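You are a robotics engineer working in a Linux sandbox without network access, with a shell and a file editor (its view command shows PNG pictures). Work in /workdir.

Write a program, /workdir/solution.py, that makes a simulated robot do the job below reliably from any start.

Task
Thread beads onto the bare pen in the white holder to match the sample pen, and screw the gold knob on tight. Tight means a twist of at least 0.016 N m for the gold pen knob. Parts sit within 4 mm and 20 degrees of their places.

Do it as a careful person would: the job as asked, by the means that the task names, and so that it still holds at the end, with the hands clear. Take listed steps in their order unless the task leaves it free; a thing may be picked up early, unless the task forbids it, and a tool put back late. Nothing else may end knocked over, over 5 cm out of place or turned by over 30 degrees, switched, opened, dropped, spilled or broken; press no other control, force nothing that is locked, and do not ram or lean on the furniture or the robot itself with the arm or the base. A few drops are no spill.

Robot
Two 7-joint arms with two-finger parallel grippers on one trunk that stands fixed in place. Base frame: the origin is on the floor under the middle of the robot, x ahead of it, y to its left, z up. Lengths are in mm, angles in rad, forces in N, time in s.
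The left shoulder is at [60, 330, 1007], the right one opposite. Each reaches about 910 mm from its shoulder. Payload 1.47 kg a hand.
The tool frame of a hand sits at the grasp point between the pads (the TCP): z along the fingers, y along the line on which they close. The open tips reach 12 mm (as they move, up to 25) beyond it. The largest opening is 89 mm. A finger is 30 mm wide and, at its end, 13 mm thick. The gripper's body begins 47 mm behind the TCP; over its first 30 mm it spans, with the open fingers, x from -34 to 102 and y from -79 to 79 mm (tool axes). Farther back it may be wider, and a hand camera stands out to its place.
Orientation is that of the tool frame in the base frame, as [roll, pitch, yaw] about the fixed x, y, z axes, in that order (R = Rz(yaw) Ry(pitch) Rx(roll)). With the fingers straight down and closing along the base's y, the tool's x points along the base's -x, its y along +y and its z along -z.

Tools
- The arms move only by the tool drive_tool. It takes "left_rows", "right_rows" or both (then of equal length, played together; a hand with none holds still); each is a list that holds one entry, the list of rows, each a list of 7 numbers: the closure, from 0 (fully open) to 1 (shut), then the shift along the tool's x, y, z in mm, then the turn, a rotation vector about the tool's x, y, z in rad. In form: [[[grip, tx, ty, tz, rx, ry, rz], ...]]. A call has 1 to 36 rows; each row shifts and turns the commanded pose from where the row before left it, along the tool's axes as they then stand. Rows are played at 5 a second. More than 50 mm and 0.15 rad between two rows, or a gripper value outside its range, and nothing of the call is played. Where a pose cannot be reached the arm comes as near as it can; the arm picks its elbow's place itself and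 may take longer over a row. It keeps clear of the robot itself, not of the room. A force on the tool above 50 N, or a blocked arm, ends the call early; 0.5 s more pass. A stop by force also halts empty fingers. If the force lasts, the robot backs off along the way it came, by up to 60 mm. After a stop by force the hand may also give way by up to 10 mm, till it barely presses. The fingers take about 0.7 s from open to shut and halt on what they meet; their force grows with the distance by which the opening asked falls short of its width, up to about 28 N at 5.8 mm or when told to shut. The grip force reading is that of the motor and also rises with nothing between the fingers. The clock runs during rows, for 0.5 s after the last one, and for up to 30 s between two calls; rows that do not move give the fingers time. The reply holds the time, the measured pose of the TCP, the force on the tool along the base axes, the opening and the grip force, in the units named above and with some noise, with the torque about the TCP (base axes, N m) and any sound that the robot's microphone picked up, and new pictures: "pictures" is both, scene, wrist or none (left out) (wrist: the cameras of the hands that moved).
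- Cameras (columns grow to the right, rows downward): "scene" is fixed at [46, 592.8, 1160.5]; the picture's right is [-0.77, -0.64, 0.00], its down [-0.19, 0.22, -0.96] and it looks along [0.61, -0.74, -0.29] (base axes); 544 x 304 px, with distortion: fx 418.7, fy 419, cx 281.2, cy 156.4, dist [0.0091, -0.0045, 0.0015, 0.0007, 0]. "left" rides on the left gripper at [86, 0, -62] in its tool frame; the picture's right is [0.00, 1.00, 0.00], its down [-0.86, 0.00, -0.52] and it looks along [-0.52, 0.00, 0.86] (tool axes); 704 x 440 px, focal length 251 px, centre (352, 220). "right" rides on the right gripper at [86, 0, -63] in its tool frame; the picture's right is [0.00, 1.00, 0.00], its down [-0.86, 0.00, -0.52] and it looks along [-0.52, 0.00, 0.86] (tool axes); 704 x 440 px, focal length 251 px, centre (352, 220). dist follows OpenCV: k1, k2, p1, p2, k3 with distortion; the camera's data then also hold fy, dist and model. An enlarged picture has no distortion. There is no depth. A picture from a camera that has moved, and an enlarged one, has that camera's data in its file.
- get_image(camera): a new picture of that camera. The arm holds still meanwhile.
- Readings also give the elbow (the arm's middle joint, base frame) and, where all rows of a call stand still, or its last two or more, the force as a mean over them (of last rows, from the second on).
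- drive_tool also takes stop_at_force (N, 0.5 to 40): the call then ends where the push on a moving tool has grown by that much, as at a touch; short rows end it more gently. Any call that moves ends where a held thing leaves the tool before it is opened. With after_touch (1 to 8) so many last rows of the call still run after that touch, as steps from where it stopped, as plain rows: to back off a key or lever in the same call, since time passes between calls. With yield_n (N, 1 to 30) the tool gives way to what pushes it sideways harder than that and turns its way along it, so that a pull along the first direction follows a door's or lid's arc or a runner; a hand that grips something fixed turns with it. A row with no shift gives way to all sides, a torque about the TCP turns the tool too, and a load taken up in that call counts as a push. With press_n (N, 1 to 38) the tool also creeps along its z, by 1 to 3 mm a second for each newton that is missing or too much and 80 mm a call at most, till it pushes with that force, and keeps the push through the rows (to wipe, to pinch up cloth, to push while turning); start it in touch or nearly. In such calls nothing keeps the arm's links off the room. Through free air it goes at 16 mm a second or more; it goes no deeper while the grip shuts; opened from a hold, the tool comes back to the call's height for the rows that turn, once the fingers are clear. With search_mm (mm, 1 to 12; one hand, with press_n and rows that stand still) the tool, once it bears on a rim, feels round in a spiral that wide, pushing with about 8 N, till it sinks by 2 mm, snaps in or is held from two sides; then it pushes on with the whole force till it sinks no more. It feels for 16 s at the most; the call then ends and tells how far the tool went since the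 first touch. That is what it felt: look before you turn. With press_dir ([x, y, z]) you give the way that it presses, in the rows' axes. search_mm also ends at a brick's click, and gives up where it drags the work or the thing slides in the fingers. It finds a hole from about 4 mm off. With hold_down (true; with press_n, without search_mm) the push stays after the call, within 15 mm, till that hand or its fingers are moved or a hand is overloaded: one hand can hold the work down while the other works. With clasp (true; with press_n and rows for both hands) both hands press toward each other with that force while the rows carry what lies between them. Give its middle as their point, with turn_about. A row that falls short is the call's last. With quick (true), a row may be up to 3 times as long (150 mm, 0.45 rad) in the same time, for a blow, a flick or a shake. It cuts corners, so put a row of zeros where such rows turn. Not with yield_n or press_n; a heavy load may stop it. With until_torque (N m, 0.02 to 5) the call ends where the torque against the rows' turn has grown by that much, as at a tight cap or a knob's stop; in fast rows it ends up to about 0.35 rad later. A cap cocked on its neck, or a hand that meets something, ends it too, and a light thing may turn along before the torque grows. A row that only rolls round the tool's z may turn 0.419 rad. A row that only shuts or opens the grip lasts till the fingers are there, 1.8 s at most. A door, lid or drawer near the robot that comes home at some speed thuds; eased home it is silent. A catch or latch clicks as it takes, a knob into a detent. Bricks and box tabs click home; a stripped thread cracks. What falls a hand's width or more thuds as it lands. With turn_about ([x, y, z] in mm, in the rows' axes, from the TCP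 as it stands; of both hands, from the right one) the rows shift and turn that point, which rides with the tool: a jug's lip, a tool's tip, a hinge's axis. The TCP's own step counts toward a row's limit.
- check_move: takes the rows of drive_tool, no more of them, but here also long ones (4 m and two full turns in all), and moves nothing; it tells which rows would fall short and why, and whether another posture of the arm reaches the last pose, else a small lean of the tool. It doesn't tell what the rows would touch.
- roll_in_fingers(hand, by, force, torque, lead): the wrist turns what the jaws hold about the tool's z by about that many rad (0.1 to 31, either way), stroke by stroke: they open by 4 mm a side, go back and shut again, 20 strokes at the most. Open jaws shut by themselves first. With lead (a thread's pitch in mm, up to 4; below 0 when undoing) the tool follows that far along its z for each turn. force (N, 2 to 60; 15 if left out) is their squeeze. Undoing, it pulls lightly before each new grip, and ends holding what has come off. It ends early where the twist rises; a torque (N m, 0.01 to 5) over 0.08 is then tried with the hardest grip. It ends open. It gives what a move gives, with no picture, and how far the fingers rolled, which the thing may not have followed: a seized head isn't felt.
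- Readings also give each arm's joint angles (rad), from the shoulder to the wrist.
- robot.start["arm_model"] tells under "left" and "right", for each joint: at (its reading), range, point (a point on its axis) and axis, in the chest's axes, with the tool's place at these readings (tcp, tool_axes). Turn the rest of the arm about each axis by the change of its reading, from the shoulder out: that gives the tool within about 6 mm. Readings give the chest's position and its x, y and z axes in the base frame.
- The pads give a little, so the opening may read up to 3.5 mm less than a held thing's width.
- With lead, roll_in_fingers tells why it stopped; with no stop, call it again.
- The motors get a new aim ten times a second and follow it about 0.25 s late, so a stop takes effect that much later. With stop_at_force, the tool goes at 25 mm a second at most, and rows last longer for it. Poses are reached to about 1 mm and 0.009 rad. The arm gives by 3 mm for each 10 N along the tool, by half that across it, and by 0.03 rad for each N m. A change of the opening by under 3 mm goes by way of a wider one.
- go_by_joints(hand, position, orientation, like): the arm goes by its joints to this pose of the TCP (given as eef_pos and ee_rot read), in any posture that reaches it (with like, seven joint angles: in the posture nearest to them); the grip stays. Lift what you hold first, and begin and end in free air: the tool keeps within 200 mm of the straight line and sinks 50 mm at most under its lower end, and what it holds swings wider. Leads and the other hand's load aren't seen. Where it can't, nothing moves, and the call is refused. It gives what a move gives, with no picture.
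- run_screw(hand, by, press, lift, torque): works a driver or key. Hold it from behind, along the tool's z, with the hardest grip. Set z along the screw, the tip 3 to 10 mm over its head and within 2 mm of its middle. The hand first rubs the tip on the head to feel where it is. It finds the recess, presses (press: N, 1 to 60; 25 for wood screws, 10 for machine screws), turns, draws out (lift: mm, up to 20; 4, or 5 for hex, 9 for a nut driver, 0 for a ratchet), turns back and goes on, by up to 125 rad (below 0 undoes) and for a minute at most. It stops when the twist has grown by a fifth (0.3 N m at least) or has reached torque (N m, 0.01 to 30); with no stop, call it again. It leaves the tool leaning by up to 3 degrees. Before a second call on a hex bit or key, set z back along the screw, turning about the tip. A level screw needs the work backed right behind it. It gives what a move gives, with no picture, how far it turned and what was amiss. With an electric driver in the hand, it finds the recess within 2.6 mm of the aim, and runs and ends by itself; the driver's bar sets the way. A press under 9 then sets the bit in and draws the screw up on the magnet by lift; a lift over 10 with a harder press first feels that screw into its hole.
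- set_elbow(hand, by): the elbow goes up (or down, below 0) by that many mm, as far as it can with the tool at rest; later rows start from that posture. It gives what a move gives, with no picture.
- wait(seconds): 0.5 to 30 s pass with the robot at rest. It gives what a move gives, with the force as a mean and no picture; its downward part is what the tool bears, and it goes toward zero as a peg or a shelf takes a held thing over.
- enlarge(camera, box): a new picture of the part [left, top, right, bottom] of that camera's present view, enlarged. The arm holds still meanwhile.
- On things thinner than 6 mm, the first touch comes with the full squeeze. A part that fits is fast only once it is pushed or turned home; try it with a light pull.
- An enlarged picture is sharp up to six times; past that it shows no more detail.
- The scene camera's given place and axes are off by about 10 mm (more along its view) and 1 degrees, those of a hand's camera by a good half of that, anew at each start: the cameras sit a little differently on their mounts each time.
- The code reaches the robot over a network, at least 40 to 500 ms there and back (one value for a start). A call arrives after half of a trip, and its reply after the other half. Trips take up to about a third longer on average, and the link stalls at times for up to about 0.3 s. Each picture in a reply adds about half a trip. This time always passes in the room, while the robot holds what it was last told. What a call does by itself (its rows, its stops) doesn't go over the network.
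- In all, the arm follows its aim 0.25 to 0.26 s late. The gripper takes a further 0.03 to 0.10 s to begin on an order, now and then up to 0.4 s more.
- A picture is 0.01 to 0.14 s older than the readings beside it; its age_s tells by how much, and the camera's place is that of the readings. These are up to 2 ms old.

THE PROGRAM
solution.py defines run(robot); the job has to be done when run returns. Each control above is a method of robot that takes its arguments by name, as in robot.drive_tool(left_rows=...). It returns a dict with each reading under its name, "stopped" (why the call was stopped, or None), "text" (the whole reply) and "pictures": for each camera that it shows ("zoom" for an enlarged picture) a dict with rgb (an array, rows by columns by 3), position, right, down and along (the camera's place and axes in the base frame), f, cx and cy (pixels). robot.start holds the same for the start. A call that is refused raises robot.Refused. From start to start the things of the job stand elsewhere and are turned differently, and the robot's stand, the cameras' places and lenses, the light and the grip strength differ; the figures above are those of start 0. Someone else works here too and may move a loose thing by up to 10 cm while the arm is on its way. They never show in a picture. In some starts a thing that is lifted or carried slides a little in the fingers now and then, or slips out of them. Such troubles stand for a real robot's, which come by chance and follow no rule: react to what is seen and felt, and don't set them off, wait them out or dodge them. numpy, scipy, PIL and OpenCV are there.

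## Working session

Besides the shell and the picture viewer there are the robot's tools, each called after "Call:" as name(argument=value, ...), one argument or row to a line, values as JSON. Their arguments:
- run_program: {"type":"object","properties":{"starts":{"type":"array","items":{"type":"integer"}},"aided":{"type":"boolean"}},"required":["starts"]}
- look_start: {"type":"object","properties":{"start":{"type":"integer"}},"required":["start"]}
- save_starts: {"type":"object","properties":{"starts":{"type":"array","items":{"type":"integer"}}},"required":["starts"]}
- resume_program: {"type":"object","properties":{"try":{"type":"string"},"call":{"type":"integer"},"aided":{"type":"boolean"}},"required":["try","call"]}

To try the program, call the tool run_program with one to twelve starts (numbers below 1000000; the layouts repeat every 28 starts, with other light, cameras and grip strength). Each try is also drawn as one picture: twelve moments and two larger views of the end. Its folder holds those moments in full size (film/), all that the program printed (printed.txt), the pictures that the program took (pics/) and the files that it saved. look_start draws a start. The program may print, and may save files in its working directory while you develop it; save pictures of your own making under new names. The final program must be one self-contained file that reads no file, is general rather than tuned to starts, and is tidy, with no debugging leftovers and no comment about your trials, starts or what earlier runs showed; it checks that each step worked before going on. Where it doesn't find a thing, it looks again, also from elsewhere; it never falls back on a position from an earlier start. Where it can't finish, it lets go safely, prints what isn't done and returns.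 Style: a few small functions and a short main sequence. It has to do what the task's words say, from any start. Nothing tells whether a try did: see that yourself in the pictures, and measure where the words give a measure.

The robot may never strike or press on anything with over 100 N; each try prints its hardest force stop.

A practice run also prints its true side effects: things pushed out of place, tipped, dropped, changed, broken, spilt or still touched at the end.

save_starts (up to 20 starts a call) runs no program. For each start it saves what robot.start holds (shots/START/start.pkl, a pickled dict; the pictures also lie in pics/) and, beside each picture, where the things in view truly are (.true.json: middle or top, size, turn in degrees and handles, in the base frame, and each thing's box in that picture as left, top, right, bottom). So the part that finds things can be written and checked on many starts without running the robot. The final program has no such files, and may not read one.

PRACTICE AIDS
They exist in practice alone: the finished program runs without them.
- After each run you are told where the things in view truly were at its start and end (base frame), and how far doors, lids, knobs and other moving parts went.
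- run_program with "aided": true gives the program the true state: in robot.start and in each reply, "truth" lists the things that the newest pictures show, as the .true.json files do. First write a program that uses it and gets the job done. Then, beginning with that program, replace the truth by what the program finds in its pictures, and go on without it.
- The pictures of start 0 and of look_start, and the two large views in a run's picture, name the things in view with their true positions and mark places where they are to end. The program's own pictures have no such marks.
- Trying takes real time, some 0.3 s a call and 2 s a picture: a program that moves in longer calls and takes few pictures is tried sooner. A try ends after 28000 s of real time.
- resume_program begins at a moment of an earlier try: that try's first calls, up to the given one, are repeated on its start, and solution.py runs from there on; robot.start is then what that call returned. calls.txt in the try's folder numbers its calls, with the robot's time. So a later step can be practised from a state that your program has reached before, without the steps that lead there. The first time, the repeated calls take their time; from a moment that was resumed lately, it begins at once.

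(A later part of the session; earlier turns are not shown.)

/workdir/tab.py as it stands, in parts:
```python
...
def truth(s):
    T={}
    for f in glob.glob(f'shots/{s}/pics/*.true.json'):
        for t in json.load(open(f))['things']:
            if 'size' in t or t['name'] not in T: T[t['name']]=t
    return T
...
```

```bash
cd /workdir && ls && wc -l src/*.py && cat src/a_geo.py src/b_shapes.py src/c_view.py
```

```text
cache
cal.py
cal2.py
cal3.py
dev
dl.py
ev.py
g.py
mont.py
o7.txt
pics
runs
shots
solution.py
src
start0
t1.py
t2.py
t3.py
t4.py
t5.py
t6.py
t7.py
t8.py
t9.py
tab.py
   64 src/a_geo.py
   91 src/b_shapes.py
  112 src/c_view.py
  111 src/d_fit.py
   78 src/e_find.py
  456 total
"""Thread beads onto the bare pen in the order of the sample pen and screw the gold knob on."""
from dataclasses import dataclass, field
from itertools import combinations

import cv2
import numpy as np
from scipy.spatial.transform import Rotation

TABLE, BOARD = 750.0, 758.0             # heights of the table and of the bead board on it
AREA = np.array([[380, -450], [920, 450]])  # the part of the table that is searched
UP = np.array([0.0, 0.0, 1.0])
rng = np.random.default_rng(0)


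class GiveUp(Exception):
    """The job cannot be carried on."""


# ---------------------------------------------------------------- geometry

def length(v):
    return np.linalg.norm(v, axis=-1)


def unit(v):
    return v / (length(v)[..., None] + 1e-12)


def rot(vector):
    return Rotation.from_rotvec(vector).as_matrix()


def rotvec(matrix):
    return Rotation.from_matrix(matrix).as_rotvec()


def grid(*axes):
    """All combinations of the values on the axes, one in each row."""
    return np.stack(np.meshgrid(*axes, indexing="ij"), -1).reshape(-1, len(axes)).astype(float)


def lean(heading, tilt):
    """Hand pointing down, its camera toward the heading and its fingers leaning that way (degrees)."""
    return rot(np.radians(heading) * UP) @ rot([0, -np.radians(tilt), 0]) @ np.diag([1.0, -1, -1])


@dataclass
class Pose:
    p: np.ndarray
    R: np.ndarray = field(default_factory=lambda: np.eye(3))

    @property
    def axis(self):
        return self.R[:, 2]

    def __matmul__(self, other):
        return Pose(self.p + self.R @ other.p, self.R @ other.R)

    def inverse(self):
        return Pose(-self.R.T @ self.p, self.R.T)

    def shifted(self, by):
        return Pose(self.p + by, self.R)


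# ---------------------------------------------------------------- the things of the job

class Shape:
    """A mesh swept round z. The profile runs from the bottom to the top as (radius, z, follows the outline)."""

    def __init__(self, profile, outline=(1.0,) * 36, step=2.0, hollow=True):
        profile, outline = np.array(profile, float), np.array(outline)
        nodes = np.vstack([np.linspace(a, b, int(abs(b[1] - a[1]) / step) + 1, endpoint=False)
                           for a, b in zip(profile, profile[1:])] + [profile[-1]])
        ring = np.exp(2j * np.pi * np.arange(len(outline)) / len(outline))
        flat = nodes[:, :1] * (1 + nodes[:, 2:] * (outline - 1)) * ring
        corner = np.dstack([flat.real, flat.imag, nodes[:, 1:2] + 0 * outline])
        beside = np.roll(corner, -1, 1)
        normal = unit(np.cross(beside[:-1] - corner[1:], beside[1:] - corner[:-1]))
        pairs = [(corner[1:-1], corner[:-1]), (beside[1:-1], corner[1:]),
                 (normal[:-1], normal), (normal[1:], np.roll(normal, 1, 1))]
        start, end, n1, n2 = (np.vstack([part.reshape(-1, 3) for part in pair]) for pair in pairs)
        bend = (n1 * n2).sum(1)
        convex = (bend < 0.9999) & ((np.cross(n1, n2) * (end - start)).sum(1) < 0)
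        hole = hollow & (length(start[:, :2]) < 3.5) & (length(end[:, :2]) < 3.5)
        n1[hole] = n2[hole] = np.sign(start[hole, 2:]) * UP
        convex[hole] = bend[hole] < 0.8
        self.ends = np.stack([start, end], 1)[convex]
        self.sides = n1[convex], n2[convex]
        self.crease = bend[convex] < 0.8
        self.points = corner.reshape(-1, 3)
        self.height = np.ptp(profile[:, 1])
        self.radius = abs(flat).max()


def bead(rim, outline=(1.0,) * 36):
    """A bead with a countersunk hole; rim lists (radius, z) of its upper half from the waist to the top."""
    top = rim[-1][1]
    upper = [(r, z, 1) for r, z in rim] + [(3.4, top, 0), (2.3, top - 1.3, 0), (0.1, top - 1.3, 0)]
    return Shape([(r, -z, s) for r, z, s in upper[::-1] if z] + upper, outline)


def barrel(waist, end, top):
    """A bead whose side is an arc of an ellipse."""
    return bead([(np.sqrt(waist ** 2 + (end ** 2 - waist ** 2) * k ** 2), k * top) for k in np.linspace(0, 1, 6)])


def polygon(sides, rounding):
    angle = (np.arange(48) * 2 * np.pi / 48 + np.pi / sides) % (2 * np.pi / sides) - np.pi / sides
    return np.minimum(1 / np.cos(angle), rounding)


@dataclass(eq=False)
class Kind:
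    name: str
    shape: Shape
    colour: tuple       # log of red, green and blue against the grey of the table
    width: float        # between the pads
    grips: int = 36     # evenly spread directions from its x axis along which the pads can close on it
    first: float = 0.0  # angle of the first of them (degrees)


CUBE = bead([(6.4, 5.7), (5.7, 6.5)], polygon(4, 1.32))
BALL = barrel(8.4, 5.2, 7)
BEADS = [
    Kind("blue hexagon bead", bead([(7.9, 5), (7.5, 5.5)], polygon(6, 1.13)), (-0.87, -0.37, 0.04), 16, 6),
    Kind("white round bead", barrel(7.4, 4.5, 6), (0.15, 0.11, 0.04), 14),
    Kind("purple flower bead", bead([(11.2, 3.7), (10.2, 4.5)], [1, .98, .92, .83, .77, .83, .92, .98] * 6),
         (-0.37, -0.74, -0.09), 19.5, 6, 30),
    Kind("green cube bead", CUBE, (-0.83, -0.17, -0.5), 13, 4),
    Kind("red barrel bead", barrel(7.3, 6.5, 6.5), (-0.03, -1.19, -1.18), 14),
    Kind("yellow star bead", bead([(11.6, 4), (10.9, 4.5)], [1, .92, .82, .71, .64, .71, .82, .92] * 5),
         (0.25, 0.04, -1.19), 20.5, 10),
    Kind("pink round bead", BALL, (0.13, -0.48, -0.25), 16),
    Kind("black round bead", BALL, (-1.27, -1.31, -1.32), 16),
    Kind("orange cube bead", CUBE, (0.08, -0.55, -1.33), 13, 4),
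]
KNOB = Kind("gold knob", Shape([(0.1, -7.3, 0), (2.3, -7.3, 0), (3.4, -8.5, 0), (5.8, -8.5, 0), (8, -5, 0),
                                (8, 3.9, 0), (4.5, 8.5, 0), (0.1, 8.5, 0)]), (0.11, -0.09, -0.62), 16)

# A pen's frame lies under the middle of its holder.
COLLAR_Z, TIP_Z = 83.5, 172.0           # where the first bead rests and where the rod ends
BOARD_HALF = np.array([100.0, 175.0])
ROD_END = Shape([(1.4, -12, 0), (1.4, -1, 0), (0.7, 0, 0), (0.1, 0, 0)], hollow=False)
PAST_ROD = Shape([(1.4, 2, 0), (1.4, 10, 0)], hollow=False)


def pen_shape(filled):
    """A pen in its holder, with beads up to the given height."""
    holder = [(30, 0, 1), (34.3, 0, 1), (34.3, 22.7, 1), (20.2, 22.7, 0), (20.2, 44, 0), (6.3, 44, 0),
              (6.3, 80, 0), (5.8, 80, 0), (5.8, COLLAR_Z, 0)]
    beads = [(8, COLLAR_Z, 0), (8, filled, 0)] if filled > COLLAR_Z else []
    rod = [(1.4, filled, 0), (1.4, TIP_Z - 1, 0), (0.7, TIP_Z, 0)] if filled < TIP_Z else [(4.5, filled + 4.5, 0)]
    return Shape(holder + beads + rod, polygon(4, 1.42)[::2], step=6, hollow=False)


# ---------------------------------------------------------------- pictures

class View:
    """A picture with its camera's place, corrected by the mount's shift, turn and zoom."""

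    def __init__(self, picture, mount=np.zeros(7), grey=np.zeros(3)):
        axes = np.array([picture["right"], picture["down"], picture["along"]]).T
        self.eye = np.array(picture["position"]) + axes @ mount[:3]
        self.axes = axes @ rot(mount[3:6] / 250)
        self.f = picture["f"] * (1 + mount[6] / 250)
        self.centre = np.array([picture["cx"], picture["cy"]]) - 0.5
        self.light = np.log(cv2.GaussianBlur(picture["rgb"].astype(np.float32), (0, 0), 0.7) + 6) - np.float32(grey)
        self.edge_maps = {}

    def pixels(self, points):
        local = (points - self.eye) @ self.axes
        return self.centre + self.f * local[..., :2] / np.maximum(local[..., 2:], 1)

    def rays(self, pixels):
        return np.c_[(pixels - self.centre) / self.f, np.ones(len(pixels))] @ self.axes.T

    def edges(self, blur):
        if blur not in self.edge_maps:
            self.edge_maps[blur] = cv2.GaussianBlur(edge_field(self.light), (0, 0), blur)
        return self.edge_maps[blur]


def tint(light):
    return light - light.mean(-1, keepdims=True)


def likeness(light, colour):
    """From 0 to 1: how much each pixel looks like the colour. Its brightness counts little."""
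    seen, wanted = tint(light), tint(np.float32(colour))
    strength = np.clip(seen @ wanted / (wanted @ wanted), 0.75, 1.25)[..., None]
    off_tint = length(seen - strength * wanted) / (0.05 + 0.07 * length(wanted))
    off_brightness = (light.mean(-1) - np.float32(np.mean(colour))) / (0.55 + 2 * length(wanted))
    return np.exp(-0.5 * (off_tint ** 2 + off_brightness ** 2))


def edge_field(light):
    """Strength (0 to 1) and direction of the edges, as a vector at twice the edge's angle."""
    layers = np.dstack([light.mean(2), 2 * tint(light)])
    dx, dy = (cv2.Sobel(layers, -1, *order, scale=1 / 8) for order in ((1, 0), (0, 1)))
    xx, yy, xy = ((a * b).sum(2) for a, b in ((dx, dx), (dy, dy), (dx, dy)))
    strength = np.sqrt(xx + yy) + 1e-6
    return np.dstack([yy - xx, -2 * xy]) / (strength * (strength + 0.06))[..., None]


def table_grey(pictures):
    """The commonest colour in the pictures."""
    light = np.vstack([View(picture).light[::4, ::4].reshape(-1, 3) for picture in pictures])
    grey = np.median(light, 0)
    for _ in range(8):
        grey = np.average(light, 0, np.exp(-(length(tint(light - grey)) / 0.08) ** 2))
    return grey


def sample(image, pixels, outside=0.0):
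    """The image's values at any array of pixel positions."""
    flat = pixels.reshape(-1, 2)
    table = np.resize(flat.astype(np.float32), (len(flat) // 512 + 1, 512, 2))
    values = cv2.remap(image, table, None, cv2.INTER_LINEAR, borderValue=(outside,) * 4)
    return values.reshape(-1, *image.shape[2:])[:len(flat)].reshape(*pixels.shape[:-1], *image.shape[2:])


def table_points(step, height):
    x, y = (np.arange(low, high, step) for low, high in AREA.T)
    return grid(x, y, [height]).reshape(len(x), len(y), 3)


def matched_pixels(views):
    """For each pair of views, the pixels at which both show the same speck of the table."""
    sift, found = cv2.SIFT_create(1500, contrastThreshold=0.015), []
    plane = table_points(0.7, BOARD)
    for view in views:
        grey = sample(np.exp(view.light.mean(2)) - 6, view.pixels(plane))
        keys, marks = sift.detectAndCompute(np.uint8(np.clip(grey, 0, 255)), None)
        found.append((plane[0, 0] + 0.7 * np.array([[k.pt[1], k.pt[0], 0] for k in keys]), marks))
    matches = []
    for (i, (p, a)), (j, (q, b)) in combinations(enumerate(found), 2):
        good = [(p[m.queryIdx], q[m.trainIdx]) for m, n in cv2.BFMatcher().knnMatch(a, b, k=2)
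                if m.distance < 0.7 * n.distance and length(p[m.queryIdx] - q[m.trainIdx]) < 45]
        if good:
            good = rng.permutation(good)[:150]
            matches.append((i, j, views[i].pixels(good[:, 0]), views[j].pixels(good[:, 1])))
    return matches


def calibrate(pictures):
    """The camera's mount for which the lines of sight of matched specks meet, and the specks' places."""
    matches = matched_pixels([View(picture) for picture in pictures])
    bare = [dict(picture, rgb=picture["rgb"][:4, :4]) for picture in pictures]

    def misses(mount):
        views = [View(picture, mount) for picture in bare]
        eye, base, a, b = (np.vstack(column) for column in zip(*[
            (views[i].eye + 0 * u[:, :1], views[j].eye - views[i].eye + 0 * u[:, :1],
             unit(views[i].rays(u)), unit(views[j].rays(v))) for i, j, u, v in matches]))
        across = np.cross(a, b)
        specks = eye + a * ((np.cross(base, b) * across).sum(1) / length(across) ** 2)[:, None]
        spread = np.hypot(length(np.cross(base, a)), length(np.cross(base, b)))
        return np.r_[350 * (across * base).sum(1) / spread, 0.15 * (specks[:, 2] - BOARD)], specks

    mount = np.zeros(7)
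    for scale in (5, 3, 2, 1, 0.5, 0.3, 0.2, 0.2):
        miss = misses(mount)[0]
        slope = np.array([misses(mount + 1e-3 * step)[0] - miss for step in np.eye(7)]).T / 1e-3
        weight = 1 / (1 + (miss / scale) ** 2)
        mount = mount - np.linalg.solve(slope.T @ (slope * weight[:, None]) + 1e-3 * np.eye(7), slope.T @ (weight * miss))
    return mount, misses(mount)[1]
```

```bash
cd /workdir && cat src/d_fit.py src/e_find.py
```

```text
# ---------------------------------------------------------------- fitting shapes to pictures

def edge_score(shape, view, p, R, blur):
    """For many poses at once: the length (mm) of the shape's visible edges that the picture bears out."""
    sight = np.einsum("nij,ni->nj", R, view.eye - p)
    front, back = (sight @ side.T > (side * shape.ends[:, 0]).sum(1) for side in shape.sides)
    pose, edge = np.nonzero((front != back) | (front & shape.crease))
    pixels = view.pixels(p[pose, None] + shape.ends[edge] @ R[pose].transpose(0, 2, 1))
    run = (pixels[:, 1] - pixels[:, 0]) @ [1, 1j] + 1e-9
    seen = sample(view.edges(blur), pixels.mean(1)) @ [1, 1j]
    gain = (seen * np.conj(run) / run).real * abs(run)
    return np.bincount(pose, gain, len(p)) * ((p - view.eye) @ view.axes[:, 2]) / view.f


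def fit_of(shape, views, blur):
    return lambda p, R: sum(edge_score(shape, view, p, R, blur) for view in views) / len(views)


def climb(score, p, R, shift, turn, rounds=12, brood=24):
    """Improve each of the poses by a random search that narrows to a fifth of the given steps."""
    for scale in np.geomspace(1, 0.2, rounds):
        steps = scale * rng.normal(size=(len(p), brood, 6)) * (rng.random((len(p), brood, 6)) < 0.6)
        steps[:, 0] = 0
        new_p = (p[:, None] + steps[..., :3] * shift).reshape(-1, 3)
        new_R = rot((steps[..., 3:] * turn).reshape(-1, 3)) @ np.repeat(R, brood, 0)
        values = score(new_p, new_R).reshape(-1, brood)
        chosen = values.argmax(1) + brood * np.arange(len(p))
        p, R = new_p[chosen], new_R[chosen]
    return p, R, values.max(1)


def best(count, p, R, values):
    order = np.argsort(-values)[:count]
    return p[order], R[order]


def winner(p, R, values):
    return Pose(p[values.argmax()], R[values.argmax()]), values.max()


def spun(count):
    return rot(rng.uniform(0, 2 * np.pi, (count, 1)) * UP)


def shows(view, kind, pose, value):
    """Whether a fit has enough of the part's edges and its colour."""
    inside = pose.p + 0.7 * kind.shape.points[::7] @ pose.R.T
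    colour = likeness(sample(view.light, view.pixels(inside)), kind.colour).mean()
    shows.last = value / kind.shape.radius, colour
    return value > 3 * kind.shape.radius and colour > 0.3


def locate(kind, view, place):
    """The pose of a part that lies about this place, however it is turned; None if it is not there."""
    coarse, middle, fine = (fit_of(kind.shape, [view], blur) for blur in (4, 2, 1))
    turns = np.r_[spun(200), Rotation.random(600, rng).as_matrix()]
    p = place + rng.uniform(-3.5, 3.5, (len(turns), 3)) * [1, 1, 0]
    p, R = best(2, *climb(coarse, *best(10, p, turns, coarse(p, turns)), [1.5, 1.5, 0], 0.25, 7))
    p, R = np.r_[p, p[:1].repeat(len(turns), 0)], np.r_[R, turns]
    p, R = best(4, *climb(middle, *best(14, p, R, middle(p, R)), [0.6, 0.6, 0], 0.2, 7))
    p, R = np.r_[p, p], np.r_[R, R @ rot([np.pi, 0, 0])]
    pose, value = winner(*climb(fine, p, R, [0.4, 0.4, 0], 0.07, 10, 16))
    return pose if shows(view, kind, pose, value) else None


def follow(kind, view, guess, play):
    """The pose of a part that is expected within `play` mm of the guess, or None. Its distance is taken as known."""
    ray = unit(guess.p - view.eye)

    def near_guess(blur):
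        fit = fit_of(kind.shape, [view], blur)
        return lambda p, R: (fit(p, R) * (1 - 0.03 * length(p - guess.p) / play - 0.1 * length(R[:, :, 2] - guess.axis))
                             - 2 * ((p - guess.p) @ ray) ** 2)

    off = np.cross(ray, rng.normal(size=(600, 3))) * play * rng.random((600, 1))
    p, R = guess.p + off, rot(rng.normal(size=(600, 3)) * 0.3 * rng.random((600, 1))) @ guess.R
    p, R = best(3, *climb(near_guess(4), *best(8, p, R, near_guess(4)(p, R)), 0.8, 0.15, 8))
    pose, value = winner(*climb(near_guess(1.5), p, R, 0.35, 0.06))
    return pose if shows(view, kind, pose, value) else None


def rod_tip(view, pen):
    """The rod's tip where this close view shows it, or None. Its height is taken as known."""
    off = grid(*[np.arange(-6, 6.1, 0.2)] * 2, [0])
    p, R = pen.p + TIP_Z * pen.axis + off, np.tile(pen.R, (len(off), 1, 1))
    end, past = (edge_score(shape, view, p, R, 1.5) for shape in (ROD_END, PAST_ROD))
    pose, value = winner(p, R, (end - np.maximum(past, 0)) * (1 - 0.04 * length(off)))
    rod_tip.last = value
    return pose.p if value > 2 else None


def beads_on(pen, view):
    """The kinds of the beads on a pen from the bottom up, read off its near side."""
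    toward = unit(np.cross(pen.axis, np.cross(view.eye - pen.p, pen.axis)))
    frame = np.array([toward, np.cross(pen.axis, toward), pen.axis])

    def match(kind, z):
        face = grid([kind.width / 2], [-3, 0, 3], z + kind.shape.height * np.linspace(0.15, 0.7, 8))
        return likeness(sample(view.light, view.pixels(pen.p + face @ frame)), kind.colour).mean()

    order, z = [], COLLAR_Z; beads_on.log=[]
    while z < TIP_Z - 12:
        kind = max(BEADS, key=lambda k: match(k, z))
        beads_on.log.append('%s %.2f/%.2f'%(kind.name[:3],*sorted([match(k,z) for k in BEADS])[:-3:-1]))
        if match(kind, z) < 0.3:
            break
        order.append(kind)
        z += kind.shape.height
    return order, z


# ---------------------------------------------------------------- finding things on the table

class TopView:
    """Several views laid onto a level plane; only what lies in that plane comes out sharp."""
    STEP = 1.5

    def __init__(self, views, height):
        self.plane = table_points(self.STEP, height)
        layers = np.array([sample(view.light, view.pixels(self.plane), np.nan) for view in views])
        seen = np.isfinite(layers[..., :1])
        weights = seen * np.array([unit(view.eye - self.plane)[..., 2:] ** 4 for view in views], np.float32)
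        self.field = sum(w * np.nan_to_num(edge_field(layer)) for w, layer in zip(weights, layers)) / (weights.sum(0) + 0.1)
        layers.sort(0)
        count = seen.sum(0, keepdims=True)
        self.light = np.nan_to_num(sum(np.take_along_axis(layers, k, 0)[0] for k in ((count - 1) // 2, count // 2)) / 2)

    def outline(self, corners, blur=1.0):
        """For each place, how well the polygon (corners as complex numbers) round it follows edges."""
        reach = int(abs(corners).max() / self.STEP) + 4
        kernel = np.zeros((2 * reach + 1, 2 * reach + 1), complex)
        for start, end in zip(corners, np.roll(corners, 1)):
            line = np.linspace(start, end, int(abs(end - start) * 2) + 1) / self.STEP
            direction = np.exp(2j * (np.pi / 2 - np.angle(end - start)))
            np.add.at(kernel, (np.int32(line.real + reach + 0.5), np.int32(line.imag + reach + 0.5)), direction)
        kernel /= abs(kernel).sum()
        return sum(cv2.filter2D(self.field[..., k], -1, cv2.GaussianBlur(part, (0, 0), blur), borderType=0)
                   for k, part in enumerate((kernel.real, kernel.imag)))

    def peaks(self, scores, count):
        """The highest peaks of a stack of score maps: their places, layers and scores."""
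        score = np.max(scores, 0)
        i, j = np.nonzero((score == cv2.dilate(score, np.ones((11, 11)))) & (score > 0))
        order = np.argsort(-score[i, j])[:count]
        i, j = i[order], j[order]
        return self.plane[i, j], np.argmax(scores, 0)[i, j], score[i, j]

    def rectangles(self, half, turns, count):
        """The likeliest places and turns of a rectangle with these half sides."""
        corners = np.array([[1, 1], [-1, 1], [-1, -1], [1, -1]]) * half @ [1, 1j]
        p, layer, _ = self.peaks([self.outline(corners * np.exp(1j * turn)) for turn in turns], count)
        return p, rot(turns[layer, None] * UP)


def find_board(views):
    p, R = TopView(views, BOARD).rectangles(BOARD_HALF, np.radians(np.arange(-20, 20, 1)), 1)
    return Pose(p[0], R[0])


def find_pens(views, filled):
    """The pen in the white holder, which has beads up to `filled`, and the sample pen in the dark one."""
    top = TopView(views, BOARD + 20)
    p, R = top.rectangles((35, 35), np.radians(np.arange(0, 90, 5)), 6)
    p, R, values = climb(fit_of(pen_shape(COLLAR_Z), views, 2), p - 22 * UP, R, 3, 0.05, 6, 12)
    first = values.argmax()
    pair = [first, np.argmax(values * (length(p - p[first]) > 60))]
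    pair.sort(key=lambda i: -np.median(top.light[length(top.plane[..., :2] - p[i, :2]) < 33]))
    pens = []
    for i, shape in zip(pair, (pen_shape(filled), pen_shape(TIP_Z + 6))):
        rough, fine = fit_of(shape, views, 2), fit_of(shape, views, 1)
        leaning = rot(grid(*[np.arange(-0.3, 0.31, 0.04)] * 2, [0])) @ R[i]
        seeds = p[i] + 22 * (R[i] - leaning)[:, :, 2], leaning
        seeds = best(1, *climb(rough, *best(3, *seeds, rough(*seeds)), 2.5, 0.03, 8))
        pens.append(winner(*climb(fine, *seeds, 1, 0.012)))
    return pens


def spots(kind, views, tops, board):
    """Where on the table this kind of part may lie, the likeliest place first."""
    circle = kind.shape.radius * 0.9 * np.exp(2j * np.pi * np.arange(24) / 24)
    near = np.exp(-(length(np.maximum(abs((tops[0].plane - board.p) @ board.R)[..., :2] - BOARD_HALF, 0)) / 220) ** 2)
    colour = np.array([cv2.GaussianBlur(likeness(top.light, kind.colour), (0, 0), 2) * near for top in tops])
    p, layer, score = tops[0].peaks([top.outline(circle) for top in tops] * colour, 40)
    p[:, 2] = np.array([top.plane[0, 0, 2] for top in tops])[layer]
    p = p[score > 0.25 * score[0]]
    weight = sample(colour.max(0), (p[:, 1::-1] - AREA[0, ::-1]) / TopView.STEP)
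    p, _, values = climb(fit_of(kind.shape, views, 0.7), p, spun(len(p)), 2, [0, 0, 0.4], 7, 10)
    return p[np.argsort(-values * weight)]
```

```bash
cd /workdir && cat ev.py dev/base.py dev/c1.py; cat t9.py; cat tab.py; cat dl.py
```

```text
import os; os.environ['OMP_NUM_THREADS']='1'; os.environ['OPENBLAS_NUM_THREADS']='1'
import glob,time,sys
from dl import *
for f in sorted(glob.glob('src/*.py')): exec(compile(open(f).read(),f,'exec'))
np.set_printoptions(precision=2,suppress=True,linewidth=170); cv2.setNumThreads(1)
def cal(s,log,fresh=False):
    f=f'cache/cal{s}.pkl'; os.makedirs('cache',exist_ok=True)
    if fresh or not os.path.exists(f):
        pickle.dump({side:calibrate([v for v in log if v['tag']=='survey' and v['side']==side]) for side in('left','right')},open(f,'wb'))
    return pickle.load(open(f,'rb'))
def draw(im,shape,view,pose,k=1,off=(0,0),col=(0,255,0)):
    sight=pose.R.T@(view.eye-pose.p)
    front,back=(sight@side.T>(side*shape.ends[:,0]).sum(1) for side in shape.sides)
    px=view.pixels(pose.p+shape.ends[(front!=back)|(front&shape.crease)]@pose.R.T)
    for q in ((px.mean(1)-off+.5)*k-.5): cv2.circle(im,tuple(np.int32(q*16).tolist()),10,col,-1,cv2.LINE_AA,4)
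def crop(v,view,shape,pose,half=14,size=190):
    c=view.pixels(pose.p); h=half*view.f/((pose.p-view.eye)@view.axes[:,2]); k=size/(2*h); off=c-h
    im=cv2.warpAffine(np.ascontiguousarray(bgr(v)),np.array([[k,0,(-off[0]+.5)*k-.5],[0,k,(-off[1]+.5)*k-.5]]),(size,size),flags=cv2.INTER_CUBIC)
    im=np.uint8(255*(im/255)**.7); draw(im,shape,view,pose,k,off); return im
S=(0,2,6,10,15,24,33,47,49,55,53,39,41,45,50)
tn=lambda n: n+' bead' if n!='gold knob' else 'gold pen knob'
def views(s,log,tag='survey'):
    C=cal(s,log); cast={k:table_grey([v for v in log if v['tag']=='survey' and v['side']==k]) for k in C}
    return lambda tag:[View(v,C[v['side']][0],cast[v['side']]) for v in log if v['tag']==tag]
tn=lambda k: k.name if k is not KNOB else 'gold pen knob'
import numpy as np, cv2, pickle, time
from scipy.spatial.transform import Rotation as Rot
np.set_printoptions(precision=2,suppress=True,linewidth=160)
def unit(v): v=np.asarray(v,float); return v/np.linalg.norm(v,axis=-1,keepdims=True)
def rot(v): return Rot.from_rotvec(v).as_matrix()
def lean(az,tilt):
    """tool x heads along az (deg); the fingers lean that way by tilt"""
    a,t=np.radians([az,tilt])
    return rot([0,0,a])@rot([0,-t,0])@np.diag([1.,-1,-1])
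def proj(c,P):
    d=np.array(P,float)-c['position']
    z=d@c['along']
    return np.stack([c['cx']+c['f']*(d@c['right'])/z, c['cy']+c['f']*(d@c['down'])/z],-1)
class Arm:
    def __init__(s,robot,side):
        s.r=robot; s.side=side; s.grip=0.; s.take(robot.start); s.log=[]
    def take(s,r):
        s.last=r; s.p=np.array(r[s.side+'_eef_pos']); s.R=Rot.from_euler('xyz',r[s.side+'_ee_rot']).as_matrix()
        s.w=r[s.side+'_grip_width']; s.q=np.array(r[s.side+'_joint angles']); s.F=np.array(r[s.side+'_force']); return r
    def rows(s,p,R,step=30,turn=0.12,p0=None,R0=None):
        p0=s.p if p0 is None else p0; R0=s.R if R0 is None else R0
        w=Rot.from_matrix(R0.T@R).as_rotvec(); d=np.array(p)-p0
        n=int(max(np.linalg.norm(d)/step,np.linalg.norm(w)/turn))+1
        return [[s.grip,*((R0@rot(w*i/n)).T@d/n),*(w/n)] for i in range(n)]
    def play(s,rows,**k):
        rows=[[float(v) for v in r] for r in rows]
        for i in range(0,len(rows),36):
            r=s.take(s.r.drive_tool(**{s.side+'_rows':[rows[i:i+36]]},**k))
            if r['stopped']: print('STOP',r['stopped']); break
        return r
    def move(s,p,R=None,step=30,**k):
        R=s.R if R is None else R
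        r=s.play(s.rows(p,R,step),**k)
        print(s.side,'to',np.array(p),'err',s.p-p,np.degrees(Rot.from_matrix(R.T@s.R).as_rotvec()),'q',s.q,'F',s.F,'w',s.w)
        return r
    def setgrip(s,g,n=1):
        s.grip=g; return s.play([[g,0,0,0,0,0,0]]*n)
    def cam(s):
        o=s.p+s.R@[86,0,-62]
        return dict(position=o,right=s.R@[0,1,0],down=s.R@unit([-.856,0,-.517]),along=s.R@unit([-.517,0,.856]),f=251.1,cx=352,cy=220)
    def zoom(s,P=None,k=6,tag=None):
        u,v=(352,220) if P is None else proj(s.cam(),P)
        w,h=352/k,220/k
        u=np.clip(u,w,704-w); v=np.clip(v,h,440-h)
        r=s.r.enlarge(camera=s.side,box=[int(round(u-w)),int(round(v-h)),int(round(u+w)),int(round(v+h))]) if k>1 else s.r.get_image(camera=s.side)
        z=r['pictures']['zoom' if k>1 else s.side]
        s.log.append(dict(z,tag=tag,p=s.p,R=s.R,w=s.w,truth=r.get('truth')))
        return z
    def go(s,p,R):
        sh=np.array([60,330 if s.side=='left' else -330]); sg=-1 if s.side=='left' else 1
        out=np.arctan2(*(np.array(p)[:2]-sh)[::-1]); head=np.arctan2(R[0,1],-R[1,1])*1
        head=np.arctan2(R[1,1],R[0,1])+np.pi/2
        rel=(head-out+np.pi)%(2*np.pi)-np.pi
        like=[sg*out,0.3*sg*-1,0,1.5,0,0.8,-sg*rel]
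        r=s.take(s.r.go_by_joints(hand=s.side,position=[float(v) for v in p],orientation=[float(v) for v in Rot.from_matrix(R).as_euler('xyz')],like=[float(v) for v in like]))
        print(s.side,'go',np.array(p),'err',s.p-p,np.degrees(Rot.from_matrix(R.T@s.R).as_rotvec()),'q',s.q,'like',np.array(like),r['time_s'],r[s.side+'_elbow'])
        return r
class CArm(Arm):
    """tracks the commanded pose"""
    def __init__(s,*a): super().__init__(*a); s.cp,s.cR=s.p,s.R
    def go(s,p,R): r=super().go(p,R); s.cp,s.cR=s.p,s.R; return r
    def mv(s,p,R=None,step=25,hold=1,**k):
        R=s.cR if R is None else R; p=np.array(p,float)
        r=s.play(s.rows(p,R,step,p0=s.cp,R0=s.cR)+[[s.grip,0,0,0,0,0,0]]*hold,**k)
        if r['stopped']:
            d=unit(p-s.cp); s.cp=s.cp+d*((s.p-s.cp)@d)
        else: s.cp,s.cR=p,R
        s.cp=s.p+np.clip(s.cp-s.p,-.7,.7); s.cR=s.R@rot(np.clip(Rot.from_matrix(s.R.T@s.cR).as_rotvec(),-.0045,.0045))
        print(s.side,'mv',p,'err',s.p-p,np.degrees(Rot.from_matrix(R.T@s.R).as_rotvec()),'F',s.F,'w',s.w,r[s.side+'_gripper_force'],r['time_s'],[l for l in r['text'].split('\n') if 'sound' in l or 'heard' in l or 'reach' in l])
        return r
    def width(s,w):
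        r=s.setgrip(float(np.clip(1-w/88.9,0,1))); print('width',w,s.w,r[s.side+'_gripper_force'],s.F,[l for l in r['text'].split('\n') if ':' not in l or 'sound' in l]); return r
SH={'left':np.array([60,330,1007.]),'right':np.array([60,-330,1007.])}
def stretch(side,p,R):
    d=SH[side]-(p-247*R[:,2]); a=d@R[:,2]
    return np.hypot(np.linalg.norm(d-a*R[:,2])-76,a)
def go(a,p,R):
    sg=-1 if a.side=='left' else 1
    out=np.arctan2(*(np.array(p)-247*R[:,2]-SH[a.side])[1::-1]); head=np.arctan2(R[1,1],R[0,1])+np.pi/2
    rel=(head-out+np.pi)%(2*np.pi)-np.pi
    return a.take(a.r.go_by_joints(hand=a.side,position=[float(v) for v in p],orientation=[float(v) for v in Rot.from_matrix(R).as_euler('xyz')],like=[float(v) for v in [sg*out,0,0,1.5,0,0.8,-sg*rel]]))
def run(robot):
    T={t['name']:t for t in robot.start['truth']}
    A={s:Arm(robot,s) for s in SH}; log=[]
    def park(a): go(a,[380,480*np.sign(SH[a.side][1]),1080],lean(0,10))
    def keep(a,r,tag):
        z=dict(r['pictures']['zoom']); z['rgb']=cv2.imencode('.png',z['rgb'])[1]
        log.append(dict(z,side=a.side,tag=tag,p=a.p,R=a.R,q=a.q)); T.update({t['name']:t for t in r['truth'] if 'size' in t})
    def look(a,P,beta,tilt,azs,k,tag):
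        for az in azs:
            R=lean(az,tilt); off=R@[86,0,-62]; h=1020+off[2]-P[2]
            p=P+np.r_[-h*np.tan(np.radians(beta))*np.array([np.cos(np.radians(az)),np.sin(np.radians(az))]),h]-off
            if not 250<stretch(a.side,p,R)<625: continue
            try: go(a,p,R)
            except robot.Refused: print('refused',tag,a.side,p,az,stretch(a.side,p,R)); continue
            u,v=proj(a.cam(),P); w,h=352/k,220/k; u=np.clip(u,w,704-w); v=np.clip(v,h,440-h)
            keep(a,robot.enlarge(camera=a.side,box=[int(round(x)) for x in(u-w,v-h,u+w,v+h)]),tag); return az
        print('no view',tag,a.side)
    for a in A.values(): park(a)
    for a in A.values():
        m=np.sign(SH[a.side][1])
        for x,y,z,az,t in [(500,220,1060,-10,35),(620,340,1050,-75,42),(680,170,1040,-60,20),(560,40,1050,15,22),(470,60,1050,-25,45)]:
            go(a,[x,m*y,z],lean(m*az,t)); keep(a,robot.enlarge(camera=a.side,box=[100,0,604,315]),'survey')
        park(a)
    for a in A.values():
        m=np.sign(SH[a.side][1])
        for n,t in list(T.items()):
            if 'size' not in t: continue
            P=np.array(t['centre']); out=np.degrees(np.arctan2(*(P-SH[a.side])[1::-1]))
            if n in('bare pen stand','finished sample pen'):
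                look(a,P+[0,0,15],45,50,out-m*np.array([0,20,40,-20,60,-40,80]),2.5,n)
            elif (n.endswith('bead') or 'knob' in n) and P[1]*m>=0 and n[:5] not in('black','orang'):
                look(a,P,25,35,out-m*np.array([0,30,-30,60,-60,90]),6,n)
                look(a,P,-10,22,out-m*np.array([0,30,-30]),6,n) is not None or look(a,P,5,35,out-m*np.array([30,-30]),6,n)
        park(a)
    pickle.dump((log,T),open('log.pkl','wb'))
from ev import *
PP=pickle.load(open('cache/pens.pkl','rb')); Q={}; F={}
for s in S[int(sys.argv[1])::2]:
    log,T=load(s); W=views(s,log); n,p,R=PP[s][1]
    for v in W(n):
        o,z=beads_on(Pose(p-1.5*UP,R),v)
        w=min(beads_on.log,key=lambda x:eval(x[4:].replace('/','-')))
        print(s,o==BEADS[:7],w if o==BEADS[:7] else beads_on.log,end='; ')
    t=time.time()
    for k in BEADS[:7]+[KNOB]:
        tt=T[tn(k)]; c=np.array(tt['centre'])
        for j,v in enumerate(W(tn(k))):
            P=locate(k,v,c+rng.normal(size=3)*.7-[.6,.5,0]); Q.setdefault(k.name,[]).append(shows.last)
            if P is None: print('\n   MISS',s,k.name,shows.last); continue
            tl=np.degrees(np.arccos(abs(P.axis[2]))); 
            ya=(np.degrees(np.arctan2(P.R[1,0],P.R[0,0]))-tt['yaw']+180/k.grips)%(360/k.grips)-180/k.grips
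            if abs(tl-tt['tilt']%180)>7 or length(P.p-c)>3.5 or (k is KNOB and P.axis[2]<-.5) or (k is KNOB and tl>45): print('\n   ODD',s,j,k.name,P.p-c,round(tl),tt['tilt'],P.axis,end='')
        for j in range(1):
            a=rng.uniform(0,6.3); locate(k,v,c+25*np.array([np.cos(a),np.sin(a),0])); F.setdefault(k.name,[]).append(shows.last)
    print(' %.1f'%((time.time()-t)/24),flush=True)
for k in Q: print(k,np.min(Q[k],0),np.median(Q[k],0),'false',np.max(F[k],0))
import json,glob,pickle,sys,numpy as np
def truth(s):
    T={}
    for f in glob.glob(f'shots/{s}/pics/*.true.json'):
        for t in json.load(open(f))['things']:
            if 'size' in t or t['name'] not in T: T[t['name']]=t
    return T
if __name__=='__main__':
  names=set()
  for s in range(28):
    d=pickle.load(open(f'shots/{s}/start.pkl','rb'))
    T=truth(s); names|=set(T)
    def g(n):
        t=T.get(n)
        return '-' if not t else f"{[int(v) for v in t.get('centre',[0])]} y{t.get('yaw')} t{t.get('tilt')}"
    print(s,'pen',g('bare pen stand'),'| samp',g('finished sample pen'),'| board',g('cream bead board'),'| knob',g('gold pen knob'))
    print('      tilted:',[(n,t['tilt']) for n,t in T.items() if t.get('tilt')],'nbeads',sum('bead' in n and 'board' not in n for n in T), [t for t in T.values() if 'size' not in t])
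  print(names)
  P=np.array([t['centre'] for s in range(28) for n,t in truth(s).items() if n.endswith('bead') or 'knob' in n])
  print(P.min(0),P.max(0))
import pickle,glob,cv2,numpy as np
from mont import mont
from tab import truth
def load(s):
    f=sorted(glob.glob(f'runs/0[12]?_start{s}/log.pkl')); f=[x for x in f if int(x[5:8])>=18][0]
    log,T=pickle.load(open(f,'rb'))
    for v in log: v['rgb']=cv2.imdecode(v['rgb'],1)
    return log,{**truth(s%28),**T}
def bgr(v): return v['rgb'][...,::-1]
```

```bash
cd /workdir && cat mont.py; cat t7.py; python -c "
from tab import *
import json
for n,t in truth(0).items(): print(json.dumps(t))
"; ls runs | tail -30
```

```text
import sys,glob,cv2,numpy as np
def mont(ims,cols,out='pics/m1.png',size=None,labels=None):
    size=size or (ims[0].shape[1],ims[0].shape[0])
    ims=[cv2.resize(np.ascontiguousarray(i),size,interpolation=cv2.INTER_AREA) for i in ims]
    for k,i in enumerate(ims): cv2.putText(i,str(labels[k] if labels else k),(3,14),0,0.45,(0,255,255),1)
    while len(ims)%cols: ims.append(np.zeros_like(ims[0]))
    cv2.imwrite(out,np.vstack([np.hstack(ims[i:i+cols]) for i in range(0,len(ims),cols)]))
if __name__=='__main__':
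    cols=int(sys.argv[1]); w=int(sys.argv[2]); fs=sys.argv[3:]
    mont([cv2.imread(f) for f in fs],cols,size=(w,w*440//704),labels=[f.split('/')[-1][:-4] for f in fs])
from ev import *
for s in S:
    log,T=load(s); W=views(s,log); V=W('survey'); t=time.time()
    tops=[TopView(V,z) for z in(757,765)]; out=[]; b=find_board(V); tb=T['cream bead board']
    for k in BEADS[:7]+[KNOB]:
        P,sc=spots(k,V,tops,b); d=length(P[:,:2]-T[tn(k)]['centre'][:2]); i=d.argmin(); sc=np.r_[sc,0]
        out.append(f"{k.name[:2]}{i if d[i]<8 else 'X'} {sc[i]:.0f}/{np.delete(sc,i).max():.0f}")
    print(s,' '.join(out),(b.p-tb['centre'])[:2],'%.1f'%(np.degrees(np.arctan2(b.R[1,0],b.R[0,0]))-90-tb['yaw']),'%.1f'%(time.time()-t),flush=True)
{"name": "bare pen stand", "centre": [665.0, -40.0, 844.0], "size": [70.0, 70.0, 172.0], "yaw": -88.0, "tilt": 0, "foot_top_z": [758.0, 930.0], "box": [253, 265, 298, 356]}
{"name": "blue hexagon bead", "centre": [613.0, 132.0, 763.0], "size": [16.0, 18.0, 11.0], "yaw": -123.0, "tilt": 0, "foot_top_z": [758.0, 769.0], "box": [355, 255, 364, 264]}
{"name": "white round bead", "centre": [587.0, 37.0, 764.0], "size": [14.0, 14.0, 12.0], "yaw": -81.0, "tilt": 0, "foot_top_z": [758.0, 770.0], "box": [308, 246, 316, 253]}
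{"name": "purple flower bead", "centre": [683.0, 251.0, 754.0], "size": [19.0, 22.0, 9.0], "yaw": 32.0, "tilt": 0, "foot_top_z": [750.0, 759.0], "box": [408, 276, 418, 286]}
{"name": "green cube bead", "centre": [694.0, 208.0, 756.0], "size": [13.0, 13.0, 13.0], "yaw": -122.0, "tilt": 0, "foot_top_z": [750.0, 763.0], "box": [390, 281, 398, 290]}
{"name": "red barrel bead", "centre": [746.0, -13.0, 764.0], "size": [14.0, 14.0, 13.0], "yaw": -62.0, "tilt": 0, "foot_top_z": [758.0, 771.0], "box": [292, 301, 299, 309]}
{"name": "yellow star bead", "centre": [571.0, -199.0, 761.0], "size": [22.0, 21.0, 9.0], "yaw": 104.0, "tilt": 43, "foot_top_z": [747.0, 774.0], "box": [185, 237, 195, 248]}
{"name": "pink round bead", "centre": [623.0, 209.0, 757.0], "size": [16.0, 16.0, 14.0], "yaw": 136.0, "tilt": 0, "foot_top_z": [750.0, 763.0], "box": [393, 256, 401, 265]}
{"name": "gold pen knob", "centre": [552.0, -136.0, 758.0], "size": [16.0, 16.0, 17.0], "yaw": -92.0, "tilt": 90, "foot_top_z": [747.0, 769.0], "box": [215, 229, 225, 239]}
{"name": "black round bead", "centre": [602.0, 81.0, 765.0], "size": [16.0, 16.0, 14.0], "yaw": -65.0, "tilt": 0, "foot_top_z": [758.0, 771.0], "box": [330, 251, 339, 260]}
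{"name": "orange cube bead", "centre": [664.0, 33.0, 764.0], "size": [13.0, 13.0, 13.0], "yaw": 27.0, "tilt": 0, "foot_top_z": [758.0, 771.0], "box": [309, 274, 317, 283]}
005_start1
006_start1
007_start4
008_start4
009_start0
009_start5
010_start0
010_start5
011_start13
012_start1
013_start1
014_start1
015_start1
016_start1
017_start1
018_start0
018_start10
018_start15
018_start2
018_start24
018_start6
019_start33
019_start39
019_start41
019_start45
019_start47
019_start49
019_start50
019_start53
019_start55
```

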